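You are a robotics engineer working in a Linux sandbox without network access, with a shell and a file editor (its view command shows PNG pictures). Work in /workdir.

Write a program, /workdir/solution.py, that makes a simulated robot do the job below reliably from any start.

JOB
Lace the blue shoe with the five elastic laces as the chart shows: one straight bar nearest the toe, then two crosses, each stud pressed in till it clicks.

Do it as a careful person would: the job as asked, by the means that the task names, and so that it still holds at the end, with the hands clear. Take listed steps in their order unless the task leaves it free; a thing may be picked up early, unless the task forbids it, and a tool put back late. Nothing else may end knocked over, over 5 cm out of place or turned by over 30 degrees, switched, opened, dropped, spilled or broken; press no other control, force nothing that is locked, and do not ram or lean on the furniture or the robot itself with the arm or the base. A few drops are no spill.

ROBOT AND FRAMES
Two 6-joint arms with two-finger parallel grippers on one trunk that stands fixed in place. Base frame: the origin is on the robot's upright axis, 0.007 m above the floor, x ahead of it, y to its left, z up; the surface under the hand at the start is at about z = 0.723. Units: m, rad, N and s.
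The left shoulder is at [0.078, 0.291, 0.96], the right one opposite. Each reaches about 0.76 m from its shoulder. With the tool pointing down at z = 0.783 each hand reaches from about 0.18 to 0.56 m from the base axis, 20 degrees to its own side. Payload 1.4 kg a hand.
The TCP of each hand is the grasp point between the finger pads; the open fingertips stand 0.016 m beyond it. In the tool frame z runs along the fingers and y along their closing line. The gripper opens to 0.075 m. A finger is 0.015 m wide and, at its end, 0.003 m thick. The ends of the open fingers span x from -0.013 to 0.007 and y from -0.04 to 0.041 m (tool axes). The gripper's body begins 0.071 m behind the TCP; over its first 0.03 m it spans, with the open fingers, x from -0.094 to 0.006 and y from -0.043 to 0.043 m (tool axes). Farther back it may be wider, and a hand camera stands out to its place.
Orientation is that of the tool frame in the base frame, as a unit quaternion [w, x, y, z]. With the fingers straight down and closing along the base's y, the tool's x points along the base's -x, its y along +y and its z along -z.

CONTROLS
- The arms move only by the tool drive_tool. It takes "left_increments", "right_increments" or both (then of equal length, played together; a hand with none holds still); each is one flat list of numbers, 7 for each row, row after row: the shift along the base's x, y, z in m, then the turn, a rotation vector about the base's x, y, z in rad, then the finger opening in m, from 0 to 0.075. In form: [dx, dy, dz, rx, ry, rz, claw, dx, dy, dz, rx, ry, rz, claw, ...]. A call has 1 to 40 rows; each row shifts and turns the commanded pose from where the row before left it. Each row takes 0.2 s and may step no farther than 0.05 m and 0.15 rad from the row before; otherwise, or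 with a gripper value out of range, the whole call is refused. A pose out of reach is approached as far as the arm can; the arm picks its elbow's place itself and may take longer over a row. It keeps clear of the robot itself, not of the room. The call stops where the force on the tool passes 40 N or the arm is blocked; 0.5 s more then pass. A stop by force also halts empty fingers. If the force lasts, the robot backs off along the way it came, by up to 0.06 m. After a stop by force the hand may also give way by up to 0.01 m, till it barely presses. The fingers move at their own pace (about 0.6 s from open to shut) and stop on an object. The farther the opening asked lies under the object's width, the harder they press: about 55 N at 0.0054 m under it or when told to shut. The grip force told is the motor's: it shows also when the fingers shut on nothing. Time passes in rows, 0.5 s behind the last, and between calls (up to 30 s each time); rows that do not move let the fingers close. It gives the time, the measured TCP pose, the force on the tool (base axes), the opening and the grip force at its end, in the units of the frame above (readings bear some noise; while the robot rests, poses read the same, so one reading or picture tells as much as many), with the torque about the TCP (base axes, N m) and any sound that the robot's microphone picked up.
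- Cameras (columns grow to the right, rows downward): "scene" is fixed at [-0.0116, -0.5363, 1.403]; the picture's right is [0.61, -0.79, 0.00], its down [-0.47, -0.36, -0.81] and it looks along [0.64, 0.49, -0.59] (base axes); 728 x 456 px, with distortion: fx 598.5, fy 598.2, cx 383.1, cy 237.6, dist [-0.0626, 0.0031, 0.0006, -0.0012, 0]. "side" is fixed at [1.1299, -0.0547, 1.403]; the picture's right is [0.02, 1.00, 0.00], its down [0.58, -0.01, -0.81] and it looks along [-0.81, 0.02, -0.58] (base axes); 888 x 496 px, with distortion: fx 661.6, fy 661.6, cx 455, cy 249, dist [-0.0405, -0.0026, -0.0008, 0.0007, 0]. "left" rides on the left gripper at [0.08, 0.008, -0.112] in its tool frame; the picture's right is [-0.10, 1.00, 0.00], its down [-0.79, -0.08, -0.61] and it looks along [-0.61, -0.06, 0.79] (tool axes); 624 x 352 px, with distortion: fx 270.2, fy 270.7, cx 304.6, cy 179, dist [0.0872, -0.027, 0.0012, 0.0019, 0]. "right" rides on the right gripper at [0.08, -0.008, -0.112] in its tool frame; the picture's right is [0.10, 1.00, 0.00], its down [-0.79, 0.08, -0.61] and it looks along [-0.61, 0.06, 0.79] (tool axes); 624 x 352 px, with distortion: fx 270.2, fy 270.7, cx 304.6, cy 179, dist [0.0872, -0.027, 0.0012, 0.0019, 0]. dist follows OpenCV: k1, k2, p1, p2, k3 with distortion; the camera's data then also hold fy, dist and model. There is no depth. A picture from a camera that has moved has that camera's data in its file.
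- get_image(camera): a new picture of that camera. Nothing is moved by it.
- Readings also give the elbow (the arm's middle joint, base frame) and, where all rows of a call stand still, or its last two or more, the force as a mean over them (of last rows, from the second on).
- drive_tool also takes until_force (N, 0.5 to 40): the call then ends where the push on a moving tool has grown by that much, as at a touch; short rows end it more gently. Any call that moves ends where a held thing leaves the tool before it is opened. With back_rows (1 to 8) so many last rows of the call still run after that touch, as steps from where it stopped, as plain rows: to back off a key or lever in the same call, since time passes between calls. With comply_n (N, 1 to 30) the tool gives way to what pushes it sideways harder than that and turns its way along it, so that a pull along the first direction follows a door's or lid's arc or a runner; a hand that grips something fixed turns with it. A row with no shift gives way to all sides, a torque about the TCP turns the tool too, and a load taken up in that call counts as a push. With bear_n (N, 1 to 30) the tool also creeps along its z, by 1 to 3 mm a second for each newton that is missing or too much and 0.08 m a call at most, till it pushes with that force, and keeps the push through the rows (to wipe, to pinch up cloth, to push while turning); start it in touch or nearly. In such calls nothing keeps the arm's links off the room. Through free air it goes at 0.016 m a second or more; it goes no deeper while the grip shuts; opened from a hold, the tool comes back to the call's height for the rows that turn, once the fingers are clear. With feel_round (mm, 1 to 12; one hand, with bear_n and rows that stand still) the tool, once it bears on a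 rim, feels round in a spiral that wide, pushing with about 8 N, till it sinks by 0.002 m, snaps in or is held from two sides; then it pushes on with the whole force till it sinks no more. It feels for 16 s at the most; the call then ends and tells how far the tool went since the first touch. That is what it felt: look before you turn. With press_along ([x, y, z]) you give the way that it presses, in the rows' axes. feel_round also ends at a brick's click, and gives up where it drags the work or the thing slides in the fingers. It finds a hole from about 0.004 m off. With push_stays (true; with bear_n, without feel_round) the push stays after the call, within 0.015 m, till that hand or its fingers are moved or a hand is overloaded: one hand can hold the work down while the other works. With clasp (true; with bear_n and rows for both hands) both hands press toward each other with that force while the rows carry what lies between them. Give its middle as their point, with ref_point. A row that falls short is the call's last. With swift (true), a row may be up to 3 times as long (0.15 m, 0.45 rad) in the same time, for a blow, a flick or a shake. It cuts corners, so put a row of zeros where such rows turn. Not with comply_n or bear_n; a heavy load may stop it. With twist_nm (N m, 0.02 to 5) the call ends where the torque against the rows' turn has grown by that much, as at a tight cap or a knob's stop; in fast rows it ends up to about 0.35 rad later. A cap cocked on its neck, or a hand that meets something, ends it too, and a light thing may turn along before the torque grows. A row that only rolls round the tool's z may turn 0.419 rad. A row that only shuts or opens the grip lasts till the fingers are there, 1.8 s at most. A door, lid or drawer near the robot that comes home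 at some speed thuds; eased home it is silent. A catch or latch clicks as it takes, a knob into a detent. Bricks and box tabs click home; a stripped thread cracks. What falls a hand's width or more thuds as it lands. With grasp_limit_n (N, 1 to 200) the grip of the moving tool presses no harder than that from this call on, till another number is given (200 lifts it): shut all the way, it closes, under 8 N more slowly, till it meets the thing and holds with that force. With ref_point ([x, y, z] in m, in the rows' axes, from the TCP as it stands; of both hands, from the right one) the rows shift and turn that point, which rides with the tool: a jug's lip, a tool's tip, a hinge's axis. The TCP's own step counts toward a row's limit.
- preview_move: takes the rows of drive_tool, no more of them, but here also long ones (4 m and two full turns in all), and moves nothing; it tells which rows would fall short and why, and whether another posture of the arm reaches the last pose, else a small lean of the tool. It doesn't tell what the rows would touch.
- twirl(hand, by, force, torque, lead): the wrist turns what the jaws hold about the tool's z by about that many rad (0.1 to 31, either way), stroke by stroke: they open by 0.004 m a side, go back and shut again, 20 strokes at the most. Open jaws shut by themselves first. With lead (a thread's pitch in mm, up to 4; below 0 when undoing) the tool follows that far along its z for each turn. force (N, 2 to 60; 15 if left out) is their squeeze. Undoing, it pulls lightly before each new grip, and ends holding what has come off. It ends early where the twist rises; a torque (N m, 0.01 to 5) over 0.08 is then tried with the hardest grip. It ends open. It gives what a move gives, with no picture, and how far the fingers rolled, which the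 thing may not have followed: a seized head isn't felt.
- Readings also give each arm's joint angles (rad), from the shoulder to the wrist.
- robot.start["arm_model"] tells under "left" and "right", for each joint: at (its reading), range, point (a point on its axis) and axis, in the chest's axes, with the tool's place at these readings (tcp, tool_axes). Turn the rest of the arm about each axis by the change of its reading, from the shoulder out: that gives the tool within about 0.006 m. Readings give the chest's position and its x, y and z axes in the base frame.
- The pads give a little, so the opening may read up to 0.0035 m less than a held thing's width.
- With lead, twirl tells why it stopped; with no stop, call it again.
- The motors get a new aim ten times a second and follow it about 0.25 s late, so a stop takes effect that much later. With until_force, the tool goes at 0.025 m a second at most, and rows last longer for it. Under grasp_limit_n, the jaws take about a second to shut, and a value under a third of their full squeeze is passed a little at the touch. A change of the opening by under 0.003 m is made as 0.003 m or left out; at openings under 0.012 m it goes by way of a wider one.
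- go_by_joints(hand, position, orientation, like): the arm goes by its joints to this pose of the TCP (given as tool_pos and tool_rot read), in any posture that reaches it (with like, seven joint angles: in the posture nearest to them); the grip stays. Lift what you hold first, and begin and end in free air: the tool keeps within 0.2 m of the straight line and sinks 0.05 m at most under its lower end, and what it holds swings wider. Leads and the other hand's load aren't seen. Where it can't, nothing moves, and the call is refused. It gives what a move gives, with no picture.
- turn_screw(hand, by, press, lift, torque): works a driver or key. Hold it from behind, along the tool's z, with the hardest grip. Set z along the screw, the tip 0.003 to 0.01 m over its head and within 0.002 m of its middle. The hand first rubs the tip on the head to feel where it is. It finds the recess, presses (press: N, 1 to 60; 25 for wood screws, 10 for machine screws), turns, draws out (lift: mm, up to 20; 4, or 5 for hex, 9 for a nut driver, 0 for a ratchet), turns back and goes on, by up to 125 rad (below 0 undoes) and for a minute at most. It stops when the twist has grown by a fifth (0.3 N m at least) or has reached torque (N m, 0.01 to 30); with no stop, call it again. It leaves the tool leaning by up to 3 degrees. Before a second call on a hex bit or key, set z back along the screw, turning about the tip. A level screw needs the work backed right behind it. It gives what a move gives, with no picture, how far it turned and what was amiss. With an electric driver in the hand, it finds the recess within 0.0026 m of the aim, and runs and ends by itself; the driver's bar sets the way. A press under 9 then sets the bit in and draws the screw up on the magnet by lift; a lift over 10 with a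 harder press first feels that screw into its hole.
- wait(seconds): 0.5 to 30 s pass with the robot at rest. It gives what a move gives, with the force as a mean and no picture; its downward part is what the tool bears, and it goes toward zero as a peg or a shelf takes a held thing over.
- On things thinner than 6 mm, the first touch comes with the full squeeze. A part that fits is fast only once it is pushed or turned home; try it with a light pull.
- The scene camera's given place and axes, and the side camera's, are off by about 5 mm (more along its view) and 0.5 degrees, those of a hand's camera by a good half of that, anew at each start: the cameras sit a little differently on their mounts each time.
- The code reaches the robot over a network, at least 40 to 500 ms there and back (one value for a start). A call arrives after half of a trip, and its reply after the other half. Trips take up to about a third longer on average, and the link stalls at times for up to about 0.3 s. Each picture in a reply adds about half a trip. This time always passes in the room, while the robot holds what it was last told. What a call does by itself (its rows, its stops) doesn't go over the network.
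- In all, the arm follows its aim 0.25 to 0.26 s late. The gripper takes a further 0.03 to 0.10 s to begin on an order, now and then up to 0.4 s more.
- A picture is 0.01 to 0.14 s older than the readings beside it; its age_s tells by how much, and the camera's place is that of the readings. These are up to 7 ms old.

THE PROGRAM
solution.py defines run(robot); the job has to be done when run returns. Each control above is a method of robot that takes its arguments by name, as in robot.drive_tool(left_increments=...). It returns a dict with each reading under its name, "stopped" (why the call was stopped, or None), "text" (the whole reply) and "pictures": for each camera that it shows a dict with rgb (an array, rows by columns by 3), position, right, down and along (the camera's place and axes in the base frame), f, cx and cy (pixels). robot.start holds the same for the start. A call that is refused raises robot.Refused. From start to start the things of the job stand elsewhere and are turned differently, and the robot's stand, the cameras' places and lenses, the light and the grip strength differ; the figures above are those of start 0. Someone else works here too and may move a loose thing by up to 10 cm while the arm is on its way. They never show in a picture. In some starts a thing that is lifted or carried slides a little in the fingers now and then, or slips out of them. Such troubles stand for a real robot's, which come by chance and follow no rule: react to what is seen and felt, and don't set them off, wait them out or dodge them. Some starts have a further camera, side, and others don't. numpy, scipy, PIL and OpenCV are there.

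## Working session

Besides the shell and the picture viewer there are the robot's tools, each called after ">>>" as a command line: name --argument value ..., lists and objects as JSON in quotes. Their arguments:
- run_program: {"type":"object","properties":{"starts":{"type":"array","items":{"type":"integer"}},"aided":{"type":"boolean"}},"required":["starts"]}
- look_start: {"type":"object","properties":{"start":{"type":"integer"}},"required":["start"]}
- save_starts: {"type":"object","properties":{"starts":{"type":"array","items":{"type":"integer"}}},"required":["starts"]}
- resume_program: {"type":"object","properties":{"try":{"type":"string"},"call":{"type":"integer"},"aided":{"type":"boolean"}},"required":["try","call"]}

Start 0 reads:
time: 0.0
left_tool_pos: [0.2972, 0.1475, 0.9827]
left_tool_rot: [0.001, 0.008, 1.0, -0.008]
left_force: [0.1, 0.2, -0.3]
left_ft_torque: [-0.03, 0.01, 0.0]
left_grip_width: 0.075
left_gripper_force: 0.1
left_joint angles: [0.492, 0.175, 0.0, 1.625, 1.333, 1.557, 0.476]
left_elbow: [0.1181, 0.269, 1.2199]
right_tool_pos: [0.2597, -0.08, 0.9809]
right_tool_rot: [0.002, -0.01, 1.0, 0.0]
right_force: [-0.4, -0.3, -0.2]
right_ft_torque: [0.03, 0.01, 0.01]
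right_grip_width: 0.075
right_gripper_force: 0.0
right_joint angles: [0.738, 0.215, 0.0, 1.583, 1.342, 1.573, 0.716]
right_elbow: [0.1161, -0.2491, 1.2181]
chest position: [-0.0001, -0.0003, 0.9599]
chest axes: [[1.0, 0.0, 0.0], [0.0, 1.0, 0.0], [0.0, 0.0, 1.0]]
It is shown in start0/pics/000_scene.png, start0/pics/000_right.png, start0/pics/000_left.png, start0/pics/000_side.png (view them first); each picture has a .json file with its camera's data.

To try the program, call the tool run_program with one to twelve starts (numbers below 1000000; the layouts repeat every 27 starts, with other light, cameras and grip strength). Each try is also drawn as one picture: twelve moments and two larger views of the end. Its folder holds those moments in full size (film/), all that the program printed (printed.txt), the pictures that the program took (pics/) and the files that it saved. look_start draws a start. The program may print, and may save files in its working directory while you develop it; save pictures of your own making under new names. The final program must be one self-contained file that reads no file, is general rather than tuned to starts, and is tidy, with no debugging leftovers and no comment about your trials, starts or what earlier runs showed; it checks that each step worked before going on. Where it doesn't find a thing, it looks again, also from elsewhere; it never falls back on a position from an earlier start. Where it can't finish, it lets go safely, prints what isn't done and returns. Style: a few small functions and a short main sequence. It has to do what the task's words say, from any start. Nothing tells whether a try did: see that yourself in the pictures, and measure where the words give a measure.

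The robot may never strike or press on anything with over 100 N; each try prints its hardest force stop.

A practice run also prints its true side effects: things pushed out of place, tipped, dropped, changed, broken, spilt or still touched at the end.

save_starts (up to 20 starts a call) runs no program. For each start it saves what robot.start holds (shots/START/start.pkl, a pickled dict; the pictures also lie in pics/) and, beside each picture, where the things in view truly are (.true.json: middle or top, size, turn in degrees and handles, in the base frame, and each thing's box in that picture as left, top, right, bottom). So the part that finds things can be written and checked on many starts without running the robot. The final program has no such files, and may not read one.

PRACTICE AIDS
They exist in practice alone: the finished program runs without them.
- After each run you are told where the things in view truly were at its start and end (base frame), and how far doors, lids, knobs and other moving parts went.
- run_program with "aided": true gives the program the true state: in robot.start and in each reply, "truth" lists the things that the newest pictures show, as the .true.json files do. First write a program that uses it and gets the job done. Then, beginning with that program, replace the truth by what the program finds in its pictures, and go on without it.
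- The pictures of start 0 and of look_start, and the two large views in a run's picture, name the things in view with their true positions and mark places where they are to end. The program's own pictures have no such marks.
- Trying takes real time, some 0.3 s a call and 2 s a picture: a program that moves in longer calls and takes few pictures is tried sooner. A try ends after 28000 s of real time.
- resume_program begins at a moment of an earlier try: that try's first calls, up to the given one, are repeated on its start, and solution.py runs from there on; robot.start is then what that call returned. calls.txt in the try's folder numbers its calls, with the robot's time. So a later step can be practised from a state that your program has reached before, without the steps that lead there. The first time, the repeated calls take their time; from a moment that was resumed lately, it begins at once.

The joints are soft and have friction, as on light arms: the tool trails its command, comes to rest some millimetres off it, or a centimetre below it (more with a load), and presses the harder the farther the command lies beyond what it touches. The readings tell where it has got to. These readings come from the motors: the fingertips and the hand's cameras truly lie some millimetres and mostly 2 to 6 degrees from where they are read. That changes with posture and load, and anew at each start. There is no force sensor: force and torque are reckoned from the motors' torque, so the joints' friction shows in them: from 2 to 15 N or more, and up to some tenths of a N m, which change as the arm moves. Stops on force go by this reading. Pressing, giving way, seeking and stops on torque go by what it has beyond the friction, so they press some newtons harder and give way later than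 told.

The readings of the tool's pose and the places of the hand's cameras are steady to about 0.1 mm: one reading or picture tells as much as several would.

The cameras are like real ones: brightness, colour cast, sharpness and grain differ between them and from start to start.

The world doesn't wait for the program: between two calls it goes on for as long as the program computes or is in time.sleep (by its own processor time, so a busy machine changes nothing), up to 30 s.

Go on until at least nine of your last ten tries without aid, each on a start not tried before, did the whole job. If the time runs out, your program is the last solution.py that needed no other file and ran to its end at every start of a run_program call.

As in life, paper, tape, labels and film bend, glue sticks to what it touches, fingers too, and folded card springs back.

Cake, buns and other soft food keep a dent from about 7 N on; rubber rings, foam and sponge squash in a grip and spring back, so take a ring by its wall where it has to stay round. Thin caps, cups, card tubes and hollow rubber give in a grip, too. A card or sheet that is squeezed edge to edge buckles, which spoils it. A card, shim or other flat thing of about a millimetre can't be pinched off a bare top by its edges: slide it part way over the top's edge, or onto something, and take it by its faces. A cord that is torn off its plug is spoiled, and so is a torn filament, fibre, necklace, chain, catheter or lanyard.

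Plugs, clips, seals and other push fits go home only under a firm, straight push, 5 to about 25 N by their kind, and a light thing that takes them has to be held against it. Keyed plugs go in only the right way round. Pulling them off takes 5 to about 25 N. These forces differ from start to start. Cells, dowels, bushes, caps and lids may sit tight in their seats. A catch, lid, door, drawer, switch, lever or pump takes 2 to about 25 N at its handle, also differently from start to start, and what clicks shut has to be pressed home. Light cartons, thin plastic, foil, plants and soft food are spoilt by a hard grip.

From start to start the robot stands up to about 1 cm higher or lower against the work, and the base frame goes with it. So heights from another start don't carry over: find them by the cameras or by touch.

```bash
cd /workdir; ls -laR . | head -50; for f in start0/pics/*.json; do echo $f; cat $f; echo; done; nproc; free -g
```

```text
.:
total 16
drwxr-xr-x  4 agent agent 4096 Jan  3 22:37 .
drwxr-xr-x 22 root  root  4096 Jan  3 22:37 ..
drwxr-xr-x  2 agent agent 4096 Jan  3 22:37 pics
drwxr-xr-x  3 agent agent 4096 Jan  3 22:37 start0

./pics:
total 8
drwxr-xr-x 2 agent agent 4096 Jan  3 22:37 .
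drwxr-xr-x 4 agent agent 4096 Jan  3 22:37 ..

./start0:
total 12
drwxr-xr-x 3 agent agent 4096 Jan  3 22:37 .
drwxr-xr-x 4 agent agent 4096 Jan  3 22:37 ..
drwxr-xr-x 2 agent agent 4096 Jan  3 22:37 pics

./start0/pics:
total 1596
drwxr-xr-x 2 agent agent   4096 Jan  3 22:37 .
drwxr-xr-x 3 agent agent   4096 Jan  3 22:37 ..
-rw-r--r-- 1 agent agent    273 Jan  1  1970 000_left.json
-rw-r--r-- 1 agent agent 291206 Jan  1  1970 000_left.png
-rw-r--r-- 1 agent agent    274 Jan  1  1970 000_right.json
-rw-r--r-- 1 agent agent 263388 Jan  1  1970 000_right.png
-rw-r--r-- 1 agent agent    277 Jan  1  1970 000_scene.json
-rw-r--r-- 1 agent agent 473536 Jan  1  1970 000_scene.png
-rw-r--r-- 1 agent agent    275 Jan  1  1970 000_side.json
-rw-r--r-- 1 agent agent 571493 Jan  1  1970 000_side.png
start0/pics/000_left.json
{"position": [0.2173, 0.1581, 1.093], "right": [0.1138, 0.9934, -0.0158], "down": [0.7843, -0.08, 0.6152], "along": [0.6099, -0.0824, -0.7882], "f": 270.2, "cx": 304.6, "cy": 179.0, "fy": 270.7, "dist": [0.0872, -0.027, 0.0012, 0.0019, 0], "model": "radial", "age_s": 0.02}
start0/pics/000_right.json
{"position": [0.178, -0.0891, 1.0936], "right": [-0.1186, 0.9929, -0.0006], "down": [0.783, 0.0939, 0.615], "along": [0.6106, 0.0724, -0.7886], "f": 270.2, "cx": 304.6, "cy": 179.0, "fy": 270.7, "dist": [0.0872, -0.027, 0.0012, 0.0019, 0], "model": "radial", "age_s": 0.021}
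start0/pics/000_scene.json
{"position": [-0.0116, -0.5363, 1.403], "right": [0.6081, -0.7939, 0.0], "down": [-0.4708, -0.3606, -0.8052], "along": [0.6392, 0.4896, -0.593], "f": 598.5, "cx": 383.1, "cy": 237.6, "fy": 598.2, "dist": [-0.0626, 0.0031, 0.0006, -0.0012, 0], "model": "radial", "age_s": 0.055}
start0/pics/000_side.json
{"position": [1.1299, -0.0547, 1.403], "right": [0.0191, 0.9998, 0.0], "down": [0.5799, -0.0111, -0.8146], "along": [-0.8144, 0.0156, -0.58], "f": 661.6, "cx": 455.0, "cy": 249.0, "fy": 661.6, "dist": [-0.0405, -0.0026, -0.0008, 0.0007, 0], "model": "radial", "age_s": 0.088}
2
               total        used        free      shared  buff/cache   available
Mem:               3           0           3           0           0           3
Swap:              0           0           0
```

View /workdir/start0/pics/000_scene.png

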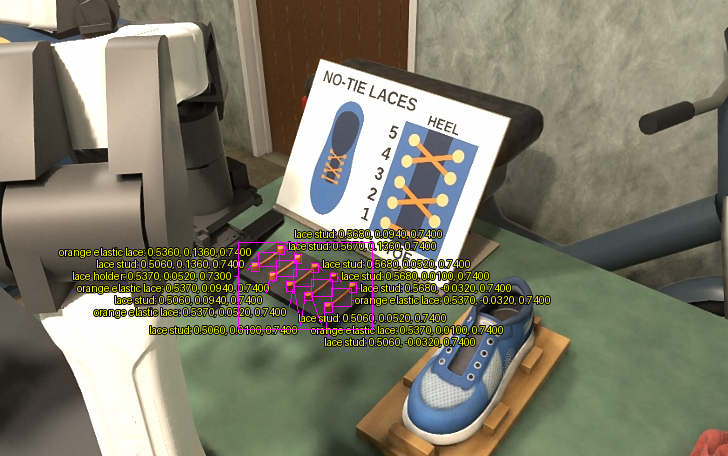

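View /workdir/start0/pics/000_right.png

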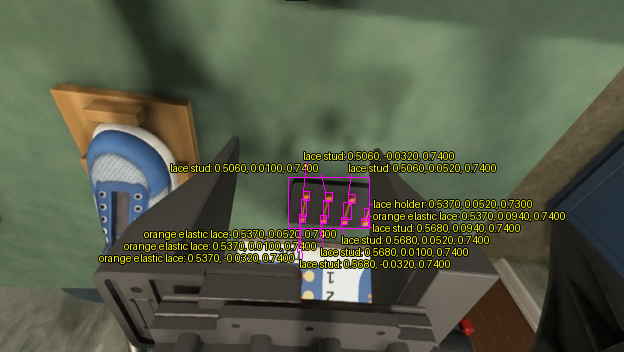

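View /workdir/start0/pics/000_left.png

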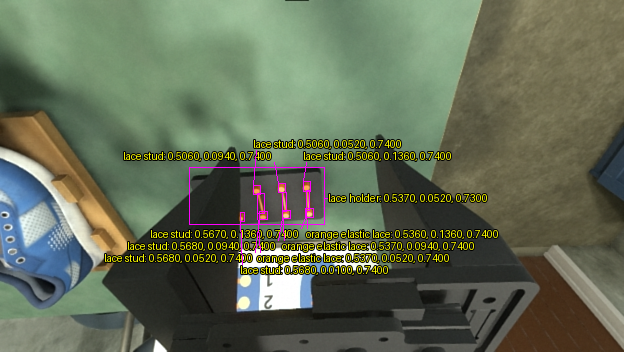

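View /workdir/start0/pics/000_side.png

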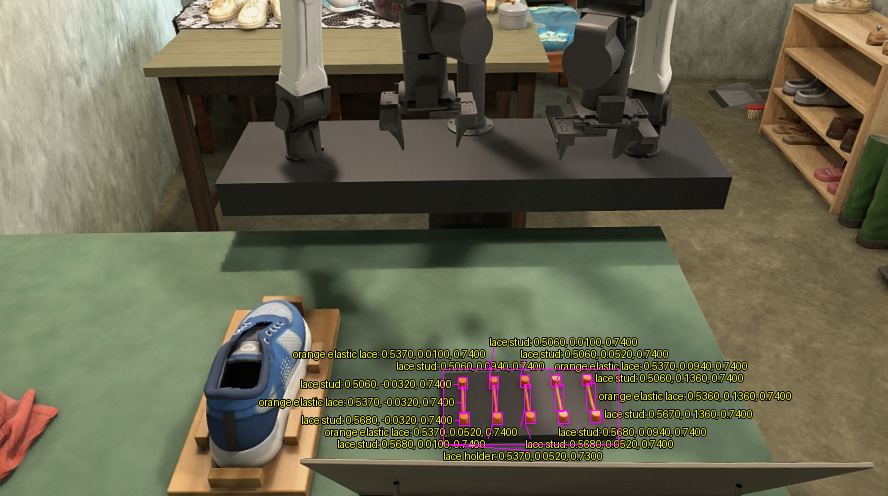

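>>> save_starts --starts '[0,1,2,3,4,5,6,7,8,9,10,11,12,13]'

```text
shots/0: start.pkl, pics/000_scene.true.json, pics/000_right.true.json, pics/000_left.true.json, pics/000_side.true.json
shots/1: start.pkl, pics/000_scene.true.json, pics/000_right.true.json, pics/000_left.true.json, pics/000_side.true.json
shots/2: start.pkl, pics/000_scene.true.json, pics/000_right.true.json, pics/000_left.true.json, pics/000_side.true.json
shots/3: start.pkl, pics/000_scene.true.json, pics/000_right.true.json, pics/000_left.true.json, pics/000_side.true.json
shots/4: start.pkl, pics/000_scene.true.json, pics/000_right.true.json, pics/000_left.true.json, pics/000_side.true.json
shots/5: start.pkl, pics/000_scene.true.json, pics/000_right.true.json, pics/000_left.true.json, pics/000_side.true.json
shots/6: start.pkl, pics/000_scene.true.json, pics/000_right.true.json, pics/000_left.true.json, pics/000_side.true.json
shots/7: start.pkl, pics/000_scene.true.json, pics/000_right.true.json, pics/000_left.true.json, pics/000_side.true.json
shots/8: start.pkl, pics/000_scene.true.json, pics/000_right.true.json, pics/000_left.true.json, pics/000_side.true.json
shots/9: start.pkl, pics/000_scene.true.json, pics/000_right.true.json, pics/000_left.true.json, pics/000_side.true.json
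shots/10: start.pkl, pics/000_scene.true.json, pics/000_right.true.json, pics/000_left.true.json, pics/000_side.true.json
shots/11: start.pkl, pics/000_scene.true.json, pics/000_right.true.json, pics/000_left.true.json, pics/000_side.true.json
shots/12: start.pkl, pics/000_scene.true.json, pics/000_right.true.json, pics/000_left.true.json, pics/000_side.true.json
shots/13: start.pkl, pics/000_scene.true.json, pics/000_right.true.json, pics/000_left.true.json, pics/000_side.true.json
```

```bash
cd /workdir; ls -R shots | head -40; cat shots/0/pics/*scene.true.json; python3 -c "import sys,cv2,scipy,numpy;print(sys.version,cv2.__version__,scipy.__version__,numpy.__version__)"; pip list 2>/dev/null
```

```text
shots:
0
1
10
11
12
13
2
3
4
5
6
7
8
9

shots/0:
pics
start.pkl

shots/0/pics:
000_left.json
000_left.png
000_left.true.json
000_right.json
000_right.png
000_right.true.json
000_scene.json
000_scene.png
000_scene.true.json
000_side.json
000_side.png
000_side.true.json

shots/1:
pics
start.pkl

shots/1/pics:
000_left.json
{"time_s": 0.0, "things": [{"name": "orange elastic lace", "centre": [0.536, 0.136, 0.74], "corners": [[0.564, 0.136, 0.74], [0.564, 0.136, 0.74], [0.509, 0.136, 0.74], [0.509, 0.136, 0.74]], "top_z": 0.74, "box": [258, 252, 279, 266]}, {"name": "lace stud", "centre": [0.506, 0.136, 0.74], "size": [0.012, 0.012, 0.016], "yaw": -90.0, "tilt": 0, "foot_top_z": [0.731, 0.748], "box": [251, 262, 259, 271]}, {"name": "lace stud", "centre": [0.567, 0.136, 0.74], "size": [0.012, 0.012, 0.016], "yaw": 90.0, "tilt": 0, "foot_top_z": [0.731, 0.748], "box": [277, 245, 284, 254]}, {"name": "orange elastic lace", "centre": [0.537, 0.094, 0.74], "corners": [[0.564, 0.094, 0.74], [0.564, 0.094, 0.74], [0.509, 0.094, 0.74], [0.509, 0.094, 0.74]], "top_z": 0.74, "box":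 [276, 260, 296, 276]}, {"name": "lace stud", "centre": [0.506, 0.094, 0.74], "size": [0.012, 0.012, 0.016], "yaw": -90.0, "tilt": 0, "foot_top_z": [0.731, 0.748], "box": [269, 272, 276, 280]}, {"name": "lace stud", "centre": [0.568, 0.094, 0.74], "size": [0.012, 0.012, 0.016], "yaw": 90.0, "tilt": 0, "foot_top_z": [0.731, 0.748], "box": [294, 254, 301, 263]}, {"name": "orange elastic lace", "centre": [0.537, 0.052, 0.74], "corners": [[0.564, 0.052, 0.74], [0.564, 0.052, 0.74], [0.509, 0.052, 0.74], [0.509, 0.052, 0.74]], "top_z": 0.74, "box": [293, 269, 313, 286]}, {"name": "lace stud", "centre": [0.506, 0.052, 0.74], "size": [0.012, 0.012, 0.016], "yaw": -90.0, "tilt": 0, "foot_top_z": [0.731, 0.748], "box": [286, 281, 294, 291]}, {"name": "lace stud", "centre": [0.568, 0.052, 0.74], "size": [0.012, 0.012, 0.016], "yaw": 90.0, "tilt": 0, "foot_top_z": [0.731, 0.748], "box": [311, 263, 318, 272]}, {"name": "orange elastic lace", "centre": [0.537, 0.01, 0.74], "corners": [[0.564, 0.01, 0.74], [0.564, 0.01, 0.74], [0.51, 0.01, 0.74], [0.51, 0.01, 0.74]], "top_z": 0.74, "box": [311, 279, 332, 296]}, {"name": "lace stud", "centre": [0.506, 0.01, 0.74], "size": [0.012, 0.012, 0.016], "yaw": -90.0, "tilt": 0, "foot_top_z": [0.731, 0.748], "box": [304, 292, 312, 300]}, {"name": "lace stud", "centre": [0.568, 0.01, 0.74], "size": [0.012, 0.012, 0.016], "yaw": 90.0, "tilt": 0, "foot_top_z": [0.731, 0.748], "box": [330, 273, 337, 281]}, {"name": "orange elastic lace", "centre": [0.537, -0.032, 0.74], "corners": [[0.565, -0.032, 0.74], [0.565, -0.032, 0.74], [0.51, -0.032, 0.74], [0.51, -0.032, 0.74]], "top_z": 0.74, "box": [331, 288, 351, 306]}, {"name": "lace stud", "centre": [0.506, -0.032, 0.74], "size": [0.012, 0.012, 0.016], "yaw": -90.0, "tilt": 0, "foot_top_z": [0.731, 0.748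], "box": [324, 302, 332, 312]}, {"name": "lace stud", "centre": [0.568, -0.032, 0.74], "size": [0.012, 0.012, 0.016], "yaw": 90.0, "tilt": 0, "foot_top_z": [0.731, 0.748], "box": [349, 282, 356, 292]}, {"name": "lace holder", "centre": [0.537, 0.052, 0.73], "size": [0.22, 0.11, 0.014], "yaw": -90.0, "tilt": 0, "foot_top_z": [0.723, 0.737], "box": [238, 242, 372, 329]}]}3.13.15 (main, Aug  5 2026, 12:25:43) [GCC 15.3.0] 4.12.0 1.16.1 2.3.5
```

>>> save_starts --starts '[14,15,16,17,18,19,20,21,22,23,24,25,26]'

```text
shots/14: start.pkl, pics/000_scene.true.json, pics/000_right.true.json, pics/000_left.true.json, pics/000_side.true.json
shots/15: start.pkl, pics/000_scene.true.json, pics/000_right.true.json, pics/000_left.true.json, pics/000_side.true.json
shots/16: start.pkl, pics/000_scene.true.json, pics/000_right.true.json, pics/000_left.true.json, pics/000_side.true.json
shots/17: start.pkl, pics/000_scene.true.json, pics/000_right.true.json, pics/000_left.true.json, pics/000_side.true.json
shots/18: start.pkl, pics/000_scene.true.json, pics/000_right.true.json, pics/000_left.true.json, pics/000_side.true.json
shots/19: start.pkl, pics/000_scene.true.json, pics/000_right.true.json, pics/000_left.true.json, pics/000_side.true.json
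shots/20: start.pkl, pics/000_scene.true.json, pics/000_right.true.json, pics/000_left.true.json, pics/000_side.true.json
shots/21: start.pkl, pics/000_scene.true.json, pics/000_right.true.json, pics/000_left.true.json, pics/000_side.true.json
shots/22: start.pkl, pics/000_scene.true.json, pics/000_right.true.json, pics/000_left.true.json, pics/000_side.true.json
shots/23: start.pkl, pics/000_scene.true.json, pics/000_right.true.json, pics/000_left.true.json, pics/000_side.true.json
shots/24: start.pkl, pics/000_scene.true.json, pics/000_right.true.json, pics/000_left.true.json, pics/000_side.true.json
shots/25: start.pkl, pics/000_scene.true.json, pics/000_right.true.json, pics/000_left.true.json, pics/000_side.true.json
shots/26: start.pkl, pics/000_scene.true.json, pics/000_right.true.json, pics/000_left.true.json, pics/000_side.true.json
```

```bash
cd /workdir; cat > /tmp/a.py <<'E'
import pickle,json,glob,numpy as np,cv2
d=pickle.load(open('shots/0/start.pkl','rb'))
for k,v in d.items():
    if k=='pictures':
        for c,p in v.items(): print(c,{a:(b if a!='rgb' else b.shape) for a,b in p.items()})
    else: print(k,repr(v))
for s in range(27):
    seen={}
    for f in glob.glob(f'shots/{s}/pics/*.true.json'):
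        for t in json.load(open(f))['things']:
            seen[(t['name'],tuple(t.get('centre',t.get('top',[]))))]=t
    print(s,len(glob.glob(f'shots/{s}/pics/*.true.json')))
    for k,t in seen.items():
        if 'stud' in k[0] or 'elastic' in k[0]: continue
        print('  ',{a:b for a,b in t.items() if a!='box'})
    print('  ',[(k[0]) for k in seen if 'elastic' in k[0]])
E
python3 /tmp/a.py
```

```text
stopped None
text 'time: 0.0\nleft_tool_pos: [0.2972, 0.1475, 0.9827]\nleft_tool_rot: [0.001, 0.008, 1.0, -0.008]\nleft_force: [0.1, 0.2, -0.3]\nleft_ft_torque: [-0.03, 0.01, 0.0]\nleft_grip_width: 0.075\nleft_gripper_force: 0.1\nleft_joint angles: [0.492, 0.175, 0.0, 1.625, 1.333, 1.557, 0.476]\nleft_elbow: [0.1181, 0.269, 1.2199]\nright_tool_pos: [0.2597, -0.08, 0.9809]\nright_tool_rot: [0.002, -0.01, 1.0, 0.0]\nright_force: [-0.4, -0.3, -0.2]\nright_ft_torque: [0.03, 0.01, 0.01]\nright_grip_width: 0.075\nright_gripper_force: 0.0\nright_joint angles: [0.738, 0.215, 0.0, 1.583, 1.342, 1.573, 0.716]\nright_elbow: [0.1161, -0.2491, 1.2181]\nchest position: [-0.0001, -0.0003, 0.9599]\nchest axes: [[1.0, 0.0, 0.0], [0.0, 1.0, 0.0], [0.0, 0.0, 1.0]]'
time 0.0
left_tool_pos [0.2972, 0.1475, 0.9827]
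left_tool_rot [0.001, 0.008, 1.0, -0.008]
left_force [0.1, 0.2, -0.3]
left_ft_torque [-0.03, 0.01, 0.0]
left_grip_width 0.075
left_gripper_force 0.1
left_joint angles [0.492, 0.175, 0.0, 1.625, 1.333, 1.557, 0.476]
left_elbow [0.1181, 0.269, 1.2199]
right_tool_pos [0.2597, -0.08, 0.9809]
right_tool_rot [0.002, -0.01, 1.0, 0.0]
right_force [-0.4, -0.3, -0.2]
right_ft_torque [0.03, 0.01, 0.01]
right_grip_width 0.075
right_gripper_force 0.0
right_joint angles [0.738, 0.215, 0.0, 1.583, 1.342, 1.573, 0.716]
right_elbow [0.1161, -0.2491, 1.2181]
chest position [-0.0001, -0.0003, 0.9599]
chest axes [[1.0, 0.0, 0.0], [0.0, 1.0, 0.0], [0.0, 0.0, 1.0]]
scene {'position': array([-0.0116, -0.5363,  1.403 ]), 'right': array([ 0.6081, -0.7939,  0.    ]), 'down': array([-0.4708, -0.3606, -0.8052]), 'along': array([ 0.6392,  0.4896, -0.593 ]), 'f': 598.5, 'cx': 383.1, 'cy': 237.6, 'fy': 598.2, 'dist': array([-0.0626,  0.0031,  0.0006, -0.0012,  0.    ]), 'model': 'radial', 'age_s': 0.055, 'rgb': (456, 728, 3)}
right {'position': array([ 0.178 , -0.0891,  1.0936]), 'right': array([-1.186e-01,  9.929e-01, -6.000e-04]), 'down': array([0.783 , 0.0939, 0.615 ]), 'along': array([ 0.6106,  0.0724, -0.7886]), 'f': 270.2, 'cx': 304.6, 'cy': 179.0, 'fy': 270.7, 'dist': array([ 0.0872, -0.027 ,  0.0012,  0.0019,  0.    ]), 'model': 'radial', 'age_s': 0.021, 'rgb': (352, 624, 3)}
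left {'position': array([0.2173, 0.1581, 1.093 ]), 'right': array([ 0.1138,  0.9934, -0.0158]), 'down': array([ 0.7843, -0.08  ,  0.6152]), 'along': array([ 0.6099, -0.0824, -0.7882]), 'f': 270.2, 'cx': 304.6, 'cy': 179.0, 'fy': 270.7, 'dist': array([ 0.0872, -0.027 ,  0.0012,  0.0019,  0.    ]), 'model': 'radial', 'age_s': 0.02, 'rgb': (352, 624, 3)}
side {'position': array([ 1.1299, -0.0547,  1.403 ]), 'right': array([0.0191, 0.9998, 0.    ]), 'down': array([ 0.5799, -0.0111, -0.8146]), 'along': array([-0.8144,  0.0156, -0.58  ]), 'f': 661.6, 'cx': 455.0, 'cy': 249.0, 'fy': 661.6, 'dist': array([-0.0405, -0.0026, -0.0008,  0.0007,  0.    ]), 'model': 'radial', 'age_s': 0.088, 'rgb': (496, 888, 3)}
arm_model {'left': {'at': [0.49201, 0.17436, 0.0, 1.62438, 1.33378, 1.55736, 0.47595], 'range': [[-2.58309, 3.01942], [-1.53589, 2.05949], [0.0, 0.0], [0.03491, 3.05433], [-1.53589, 1.53589], [0.03491, 3.10669], [-2.05949, 2.05949]], 'point': [[0.06, 0.3, -0.0409], [0.0776, 0.2905, 0.0], [0.0776, 0.2905, 0.0], [0.118, 0.2689, 0.26], [0.3403, 0.1497, 0.2631], [0.3757, 0.1308, 0.1894], [0.341, 0.1489, 0.1538]], 'axis': [[0.0, 0.0, -1.0], [0.4724, 0.8814, 0.0], [0.0, 0.0, 0.0], [0.4724, 0.8814, 0.0], [0.4724, 0.8814, 0.0], [0.8813, -0.4724, 0.009], [-0.0016, 0.0161, 0.9999]], 'slides': [False, False, False, False, False, False, False], 'tcp': [0.2972, 0.1475, 0.0227], 'tool_axes': [[-0.9999, 0.0161, -0.0019], [0.0161, 0.9997, -0.0161], [0.0016, -0.0161, -0.9999]]}, 'right': {'at': [0.73758, 0.21415, 0.0, 1.58354, 1.34181, 1.57272, 0.71611], 'range': [[-2.58309, 3.01942], [-1.53589, 2.05949], [0.0, 0.0], [0.03491, 3.05433], [-1.53589, 1.53589], [0.03491, 3.10669], [-2.05949, 2.05949]], 'point': [[0.06, -0.3, -0.0409], [0.0748, -0.2865, 0.0], [0.0748, -0.2865, 0.0], [0.1163, -0.2488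, 0.258], [0.303, -0.0792, 0.2613], [0.3323, -0.0525, 0.1874], [0.3032, -0.0791, 0.152]], 'axis': [[0.0, 0.0, 1.0], [-0.6725, 0.7401, 0.0], [0.0, 0.0, 0.0], [-0.6725, 0.7401, 0.0], [-0.6725, 0.7401, 0.0], [-0.7401, -0.6725, -0.0021], [0.0029, -0.0001, -1.0]], 'slides': [False, False, False, False, False, False, False], 'tcp': [0.2596, -0.0801, 0.0209], 'tool_axes': [[-0.9998, -0.0215, -0.0029], [-0.0215, 0.9998, -0.0001], [0.0029, -0.0001, -1.0]]}}
0 4
   {'name': 'lace holder', 'centre': [0.537, 0.052, 0.73], 'size': [0.22, 0.11, 0.014], 'yaw': -90.0, 'tilt': 0, 'foot_top_z': [0.723, 0.737]}
   ['orange elastic lace', 'orange elastic lace', 'orange elastic lace', 'orange elastic lace', 'orange elastic lace']
1 4
   {'name': 'blue shoe tongue', 'centre': [0.504, -0.329, 0.828], 'moves': 'turns', 'axis': [-0.09, -1.0, 0.0], 'pivot': [0.45, -0.324, 0.806], 'now': -6.5, 'shut_open': [-43.0, 0.0]}
   ['orange elastic lace', 'orange elastic lace', 'orange elastic lace', 'orange elastic lace', 'orange elastic lace']
2 4
   {'name': 'blue shoe tongue', 'centre': [0.481, -0.193, 0.838], 'moves': 'turns', 'axis': [-0.26, -0.97, 0.0], 'pivot': [0.429, -0.18, 0.816], 'now': -6.5, 'shut_open': [-43.0, 0.0]}
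   ['orange elastic lace', 'orange elastic lace', 'orange elastic lace', 'orange elastic lace', 'orange elastic lace']
3 4
   {'name': 'blue shoe tongue', 'centre': [0.456, -0.383, 0.829], 'moves': 'turns', 'axis': [-0.24, -0.97, 0.0], 'pivot': [0.403, -0.37, 0.808], 'now': -6.5, 'shut_open': [-43.0, 0.0]}
   ['orange elastic lace', 'orange elastic lace', 'orange elastic lace', 'orange elastic lace', 'orange elastic lace']
4 4
   {'name': 'blue shoe tongue', 'centre': [0.413, -0.471, 0.838], 'moves': 'turns', 'axis': [-0.37, -0.93, 0.0], 'pivot': [0.363, -0.45, 0.816], 'now': -6.5, 'shut_open': [-43.0, 0.0]}
   ['orange elastic lace', 'orange elastic lace', 'orange elastic lace', 'orange elastic lace', 'orange elastic lace']
5 4
   {'name': 'blue shoe tongue', 'centre': [0.546, -0.333, 0.84], 'moves': 'turns', 'axis': [-0.19, -0.98, 0.0], 'pivot': [0.492, -0.322, 0.819], 'now': -6.5, 'shut_open': [-43.0, 0.0]}
   ['orange elastic lace', 'orange elastic lace', 'orange elastic lace', 'orange elastic lace', 'orange elastic lace']
6 4
   {'name': 'blue shoe tongue', 'centre': [0.562, -0.316, 0.836], 'moves': 'turns', 'axis': [0.06, -1.0, 0.0], 'pivot': [0.507, -0.319, 0.815], 'now': -6.5, 'shut_open': [-43.0, 0.0]}
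   ['orange elastic lace', 'orange elastic lace', 'orange elastic lace', 'orange elastic lace', 'orange elastic lace']
7 4
   {'name': 'blue shoe tongue', 'centre': [0.456, -0.444, 0.84], 'moves': 'turns', 'axis': [-0.19, -0.98, 0.0], 'pivot': [0.402, -0.434, 0.818], 'now': -6.5, 'shut_open': [-43.0, 0.0]}
   ['orange elastic lace', 'orange elastic lace', 'orange elastic lace', 'orange elastic lace', 'orange elastic lace']
8 4
   {'name': 'lace holder', 'centre': [0.564, 0.134, 0.733], 'size': [0.22, 0.11, 0.014], 'yaw': -89.0, 'tilt': 0, 'foot_top_z': [0.726, 0.74]}
   ['orange elastic lace', 'orange elastic lace', 'orange elastic lace', 'orange elastic lace', 'orange elastic lace']
9 4
   {'name': 'blue shoe tongue', 'centre': [0.481, -0.408, 0.823], 'moves': 'turns', 'axis': [-0.35, -0.94, 0.0], 'pivot': [0.43, -0.389, 0.802], 'now': -6.5, 'shut_open': [-43.0, 0.0]}
   ['orange elastic lace', 'orange elastic lace', 'orange elastic lace', 'orange elastic lace', 'orange elastic lace']
10 4
   {'name': 'blue shoe tongue', 'centre': [0.514, -0.325, 0.834], 'moves': 'turns', 'axis': [0.04, -1.0, 0.0], 'pivot': [0.46, -0.327, 0.812], 'now': -6.5, 'shut_open': [-43.0, 0.0]}
   ['orange elastic lace', 'orange elastic lace', 'orange elastic lace', 'orange elastic lace', 'orange elastic lace']
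11 4
   {'name': 'lace holder', 'centre': [0.572, 0.14, 0.743], 'size': [0.22, 0.11, 0.014], 'yaw': -89.0, 'tilt': 0, 'foot_top_z': [0.736, 0.75]}
   ['orange elastic lace', 'orange elastic lace', 'orange elastic lace', 'orange elastic lace', 'orange elastic lace']
12 4
   {'name': 'blue shoe tongue', 'centre': [0.483, -0.379, 0.835], 'moves': 'turns', 'axis': [-0.21, -0.98, 0.0], 'pivot': [0.43, -0.367, 0.814], 'now': -6.5, 'shut_open': [-43.0, 0.0]}
   ['orange elastic lace', 'orange elastic lace', 'orange elastic lace', 'orange elastic lace', 'orange elastic lace']
13 4
   {'name': 'blue shoe tongue', 'centre': [0.519, -0.367, 0.828], 'moves': 'turns', 'axis': [-0.22, -0.98, 0.0], 'pivot': [0.466, -0.355, 0.806], 'now': -6.5, 'shut_open': [-43.0, 0.0]}
   ['orange elastic lace', 'orange elastic lace', 'orange elastic lace', 'orange elastic lace', 'orange elastic lace']
14 4
   {'name': 'blue shoe tongue', 'centre': [0.477, -0.368, 0.835], 'moves': 'turns', 'axis': [-0.16, -0.99, 0.0], 'pivot': [0.423, -0.359, 0.814], 'now': -6.5, 'shut_open': [-43.0, 0.0]}
   ['orange elastic lace', 'orange elastic lace', 'orange elastic lace', 'orange elastic lace', 'orange elastic lace']
15 4
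   {'name': 'blue shoe tongue', 'centre': [0.45, -0.39, 0.835], 'moves': 'turns', 'axis': [-0.16, -0.99, 0.0], 'pivot': [0.396, -0.381, 0.814], 'now': -6.5, 'shut_open': [-43.0, 0.0]}
   ['orange elastic lace', 'orange elastic lace', 'orange elastic lace', 'orange elastic lace', 'orange elastic lace']
16 4
   {'name': 'blue shoe tongue', 'centre': [0.478, -0.421, 0.821], 'moves': 'turns', 'axis': [-0.29, -0.96, 0.0], 'pivot': [0.426, -0.406, 0.799], 'now': -6.5, 'shut_open': [-43.0, 0.0]}
   ['orange elastic lace', 'orange elastic lace', 'orange elastic lace', 'orange elastic lace', 'orange elastic lace']
17 4
   {'name': 'blue shoe tongue', 'centre': [0.503, -0.322, 0.834], 'moves': 'turns', 'axis': [-0.06, -1.0, 0.0], 'pivot': [0.449, -0.319, 0.813], 'now': -6.5, 'shut_open': [-43.0, 0.0]}
   ['orange elastic lace', 'orange elastic lace', 'orange elastic lace', 'orange elastic lace', 'orange elastic lace']
18 4
   {'name': 'lace holder', 'centre': [0.531, 0.217, 0.73], 'size': [0.22, 0.11, 0.014], 'yaw': -79.0, 'tilt': 0, 'foot_top_z': [0.723, 0.737]}
   ['orange elastic lace', 'orange elastic lace', 'orange elastic lace', 'orange elastic lace', 'orange elastic lace']
19 4
   {'name': 'blue shoe tongue', 'centre': [0.487, -0.384, 0.822], 'moves': 'turns', 'axis': [-0.28, -0.96, 0.0], 'pivot': [0.435, -0.369, 0.801], 'now': -6.5, 'shut_open': [-43.0, 0.0]}
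   ['orange elastic lace', 'orange elastic lace', 'orange elastic lace', 'orange elastic lace', 'orange elastic lace']
20 4
   {'name': 'blue shoe tongue', 'centre': [0.465, -0.376, 0.824], 'moves': 'turns', 'axis': [-0.21, -0.98, 0.0], 'pivot': [0.412, -0.364, 0.802], 'now': -6.5, 'shut_open': [-43.0, 0.0]}
   ['orange elastic lace', 'orange elastic lace', 'orange elastic lace', 'orange elastic lace', 'orange elastic lace']
21 4
   {'name': 'lace holder', 'centre': [0.567, 0.124, 0.743], 'size': [0.22, 0.11, 0.014], 'yaw': -104.0, 'tilt': 0, 'foot_top_z': [0.736, 0.75]}
   ['orange elastic lace', 'orange elastic lace', 'orange elastic lace', 'orange elastic lace', 'orange elastic lace']
22 4
   {'name': 'blue shoe tongue', 'centre': [0.49, -0.332, 0.821], 'moves': 'turns', 'axis': [-0.09, -1.0, 0.0], 'pivot': [0.436, -0.327, 0.8], 'now': -6.5, 'shut_open': [-43.0, 0.0]}
   ['orange elastic lace', 'orange elastic lace', 'orange elastic lace', 'orange elastic lace', 'orange elastic lace']
23 4
   {'name': 'blue shoe tongue', 'centre': [0.527, -0.347, 0.823], 'moves': 'turns', 'axis': [-0.02, -1.0, 0.0], 'pivot': [0.473, -0.346, 0.802], 'now': -6.5, 'shut_open': [-43.0, 0.0]}
   ['orange elastic lace', 'orange elastic lace', 'orange elastic lace', 'orange elastic lace', 'orange elastic lace']
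24 4
   {'name': 'blue shoe tongue', 'centre': [0.539, -0.272, 0.834], 'moves': 'turns', 'axis': [0.04, -1.0, 0.0], 'pivot': [0.485, -0.274, 0.812], 'now': -6.5, 'shut_open': [-43.0, 0.0]}
   ['orange elastic lace', 'orange elastic lace', 'orange elastic lace', 'orange elastic lace', 'orange elastic lace']
25 4
   {'name': 'lace holder', 'centre': [0.567, 0.045, 0.734], 'size': [0.22, 0.11, 0.014], 'yaw': -85.0, 'tilt': 0, 'foot_top_z': [0.727, 0.741]}
   ['orange elastic lace', 'orange elastic lace', 'orange elastic lace', 'orange elastic lace', 'orange elastic lace']
26 4
   {'name': 'blue shoe tongue', 'centre': [0.444, -0.406, 0.824], 'moves': 'turns', 'axis': [-0.31, -0.95, 0.0], 'pivot': [0.393, -0.389, 0.802], 'now': -6.5, 'shut_open': [-43.0, 0.0]}
   ['orange elastic lace', 'orange elastic lace', 'orange elastic lace', 'orange elastic lace', 'orange elastic lace']
```

```bash
cd /workdir; mkdir -p v; cat > /tmp/a.py <<'E'
import pickle,json,glob,numpy as np,cv2
for g in range(3):
    ims=[]
    for s in range(g*9,g*9+9):
        d=pickle.load(open(f'shots/{s}/start.pkl','rb'))
        p=d['pictures']['scene']
        print(s,list(d['pictures']),[q['rgb'].shape[:2] for q in d['pictures'].values()],p['position'],p['along'],[q['f'] for q in d['pictures'].values()],d['left_tool_pos'],d['right_tool_pos'])
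        im=cv2.resize(p['rgb'][:,:,::-1],(640,400),interpolation=cv2.INTER_AREA)
        cv2.putText(im,str(s),(10,30),0,1,(0,0,255),2)
        ims.append(im)
    cv2.imwrite(f'v/scene{g}.jpg',np.vstack([np.hstack(ims[i:i+3]) for i in (0,3,6)]),[1,92])
E
python3 /tmp/a.py
```

```text
0 ['scene', 'right', 'left', 'side'] [(456, 728), (352, 624), (352, 624), (496, 888)] [-0.0116 -0.5363  1.403 ] [ 0.6392  0.4896 -0.593 ] [598.5, 270.2, 270.2, 661.6] [0.2972, 0.1475, 0.9827] [0.2597, -0.08, 0.9809]
1 ['scene', 'right', 'left', 'side'] [(456, 728), (352, 624), (352, 624), (496, 888)] [ 0.156  -0.4151  1.5719] [ 0.4018  0.4111 -0.8182] [565.6, 270.2, 270.2, 661.6] [0.2998, 0.1414, 0.9852] [0.3105, -0.1135, 0.9853]
2 ['scene', 'right', 'left', 'side'] [(456, 728), (352, 624), (352, 624), (496, 888)] [ 0.0979 -0.6778  1.1008] [ 0.4245  0.8847 -0.1929] [598.5, 270.2, 270.2, 656.2] [0.2365, 0.4897, 0.992] [0.2627, -0.0702, 0.9953]
3 ['scene', 'right', 'left', 'side'] [(456, 728), (352, 624), (352, 624), (496, 888)] [-0.0376 -0.7754  1.0979] [ 0.6452  0.737  -0.2014] [598.5, 270.2, 270.2, 661.2] [0.2842, 0.4285, 0.9828] [0.29, -0.1607, 0.986]
4 ['scene', 'right', 'left', 'side'] [(456, 728), (352, 624), (352, 624), (496, 888)] [-0.2224 -0.6987  1.1995] [ 0.7063  0.6268 -0.3289] [598.5, 270.2, 270.2, 661.6] [0.2962, 0.4107, 0.9934] [0.2812, -0.1789, 0.9944]
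5 ['scene', 'right', 'left', 'side'] [(456, 728), (352, 624), (352, 624), (496, 888)] [ 0.7116 -0.6325  1.5147] [-0.3054  0.6005 -0.739 ] [565.4, 270.2, 270.2, 661.6] [0.2542, 0.4721, 1.0258] [0.3045, -0.1423, 1.0035]
6 ['scene', 'right', 'left', 'side'] [(456, 728), (352, 624), (352, 624), (496, 888)] [ 0.2936 -0.6787  1.4077] [ 0.3348  0.6998 -0.631 ] [585.0, 270.2, 270.2, 661.6] [0.3017, 0.1452, 0.9926] [0.3079, -0.1227, 0.9939]
7 ['scene', 'right', 'left', 'side'] [(456, 728), (352, 624), (352, 624), (496, 888)] [ 0.0344 -0.8032  1.3417] [ 0.4662  0.7108 -0.5267] [598.5, 270.2, 270.2, 661.6] [0.268, 0.0547, 0.9998] [0.2758, -0.1847, 1.028]
8 ['scene', 'right', 'left', 'side'] [(456, 728), (352, 624), (352, 624), (496, 888)] [ 0.2817 -0.6022  1.5205] [ 0.3034  0.5867 -0.7509] [544.4, 270.2, 270.2, 661.6] [0.2881, 0.1708, 0.9838] [0.2645, -0.0727, 0.9842]
9 ['scene', 'right', 'left', 'side'] [(456, 728), (352, 624), (352, 624), (496, 888)] [ 0.0494 -0.683   1.4019] [ 0.5149  0.6072 -0.6051] [598.5, 270.2, 270.2, 588.5] [0.2621, 0.0709, 0.9819] [0.3, -0.1414, 0.9802]
10 ['scene', 'right', 'left', 'side'] [(456, 728), (352, 624), (352, 624), (496, 888)] [ 1.1000e-03 -4.9490e-01  1.5153e+00] [ 0.4804  0.5337 -0.696 ] [598.5, 270.2, 270.2, 661.6] [0.2586, 0.4667, 1.0214] [0.2543, -0.093, 1.0194]
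11 ['scene', 'right', 'left', 'side'] [(456, 728), (352, 624), (352, 624), (496, 888)] [ 0.1866 -0.5726  1.5036] [ 0.4509  0.5379 -0.7124] [582.5, 270.2, 270.2, 661.6] [0.2854, 0.1721, 0.9943] [0.2616, -0.0835, 1.015]
12 ['scene', 'right', 'left', 'side'] [(456, 728), (352, 624), (352, 624), (496, 888)] [ 0.8711 -0.663   1.3867] [-0.4695  0.6298 -0.6188] [598.5, 270.2, 270.2, 647.4] [0.3088, 0.1286, 0.9934] [0.3002, -0.1423, 0.9926]
13 ['scene', 'right', 'left', 'side'] [(456, 728), (352, 624), (352, 624), (496, 888)] [ 0.1012 -0.6889  1.3513] [ 0.4734  0.6826 -0.5567] [598.5, 270.2, 270.2, 652.5] [0.3084, 0.126, 0.9865] [0.2461, -0.1118, 1.0212]
14 ['scene', 'right', 'left', 'side'] [(456, 728), (352, 624), (352, 624), (496, 888)] [ 0.0598 -0.7719  1.2056] [ 0.4642  0.8042 -0.3713] [598.5, 270.2, 270.2, 661.6] [0.2809, 0.4361, 0.9919] [0.3219, -0.2266, 0.9918]
15 ['scene', 'right', 'left', 'side'] [(456, 728), (352, 624), (352, 624), (496, 888)] [ 0.1172 -0.7374  1.4096] [ 0.4008  0.6825 -0.6112] [598.5, 270.2, 270.2, 661.6] [0.257, 0.086, 0.9938] [0.287, -0.1694, 0.9928]
16 ['scene', 'right', 'left', 'side'] [(456, 728), (352, 624), (352, 624), (496, 888)] [ 0.1478 -0.7185  1.4678] [ 0.3741  0.6163 -0.6929] [598.5, 270.2, 270.2, 661.6] [0.2838, 0.4337, 0.9764] [0.3271, -0.2187, 0.9782]
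17 ['scene', 'right', 'left', 'side'] [(456, 728), (352, 624), (352, 624), (496, 888)] [-0.1184 -0.566   1.0989] [ 0.7616  0.6181 -0.1946] [598.5, 270.2, 270.2, 661.6] [0.3055, 0.1331, 0.9923] [0.3066, -0.1301, 0.9909]
18 ['scene', 'right', 'left', 'side'] [(456, 728), (352, 624), (352, 624), (496, 888)] [ 0.2426 -0.5969  1.3934] [ 0.2878  0.7451 -0.6017] [598.5, 270.2, 270.2, 661.6] [0.32, 0.2363, 0.9812] [0.2683, -0.0154, 0.9825]
19 ['scene', 'right', 'left', 'side'] [(456, 728), (352, 624), (352, 624), (496, 888)] [ 0.1574 -0.5512  1.6082] [ 0.3672  0.4736 -0.8006] [578.2, 270.2, 270.2, 661.6] [0.2748, 0.4478, 1.0147] [0.2908, -0.1613, 0.9795]
20 ['scene', 'right', 'left', 'side'] [(456, 728), (352, 624), (352, 624), (496, 888)] [ 1.0184 -0.3528  1.508 ] [-0.6277  0.2713 -0.7296] [598.5, 270.2, 270.2, 661.6] [0.2603, 0.0774, 1.0157] [0.356, -0.2385, 0.9813]
21 ['scene', 'right', 'left', 'side'] [(456, 728), (352, 624), (352, 624), (496, 888)] [ 0.1418 -0.5565  1.5009] [ 0.4579  0.5368 -0.7087] [593.8, 270.2, 270.2, 661.6] [0.2952, 0.158, 0.9959] [0.2606, -0.0783, 0.9947]
22 ['scene', 'right', 'left', 'side'] [(456, 728), (352, 624), (352, 624), (496, 888)] [ 0.0861 -0.6792  1.309 ] [ 0.4877  0.6955 -0.5278] [598.5, 270.2, 270.2, 661.6] [0.3016, 0.1388, 0.9788] [0.2921, -0.161, 0.9784]
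23 ['scene', 'right', 'left', 'side'] [(456, 728), (352, 624), (352, 624), (496, 888)] [ 0.2401 -0.5611  1.522 ] [ 0.3246  0.5532 -0.7672] [539.7, 270.2, 270.2, 661.6] [0.3031, 0.146, 0.9835] [0.3172, -0.1041, 0.9814]
24 ['scene', 'right', 'left', 'side'] [(456, 728), (352, 624), (352, 624), (496, 888)] [ 0.9406 -0.4142  1.4948] [-0.5472  0.4165 -0.726 ] [598.5, 270.2, 270.2, 628.5] [0.3015, 0.1401, 0.9918] [0.3008, -0.1369, 0.9917]
25 ['scene', 'right', 'left', 'side'] [(456, 728), (352, 624), (352, 624), (496, 888)] [ 0.2544 -0.7445  1.3794] [ 0.2945  0.7589 -0.5808] [598.5, 270.2, 270.2, 661.6] [0.2954, 0.1575, 1.0283] [0.2551, -0.0955, 1.0107]
26 ['scene', 'right', 'left', 'side'] [(456, 728), (352, 624), (352, 624), (496, 888)] [-0.2246 -0.5886  1.2312] [ 0.7191  0.579  -0.3842] [598.5, 270.2, 270.2, 661.6] [0.2785, 0.4371, 0.9789] [0.2899, -0.1631, 1.0069]
```

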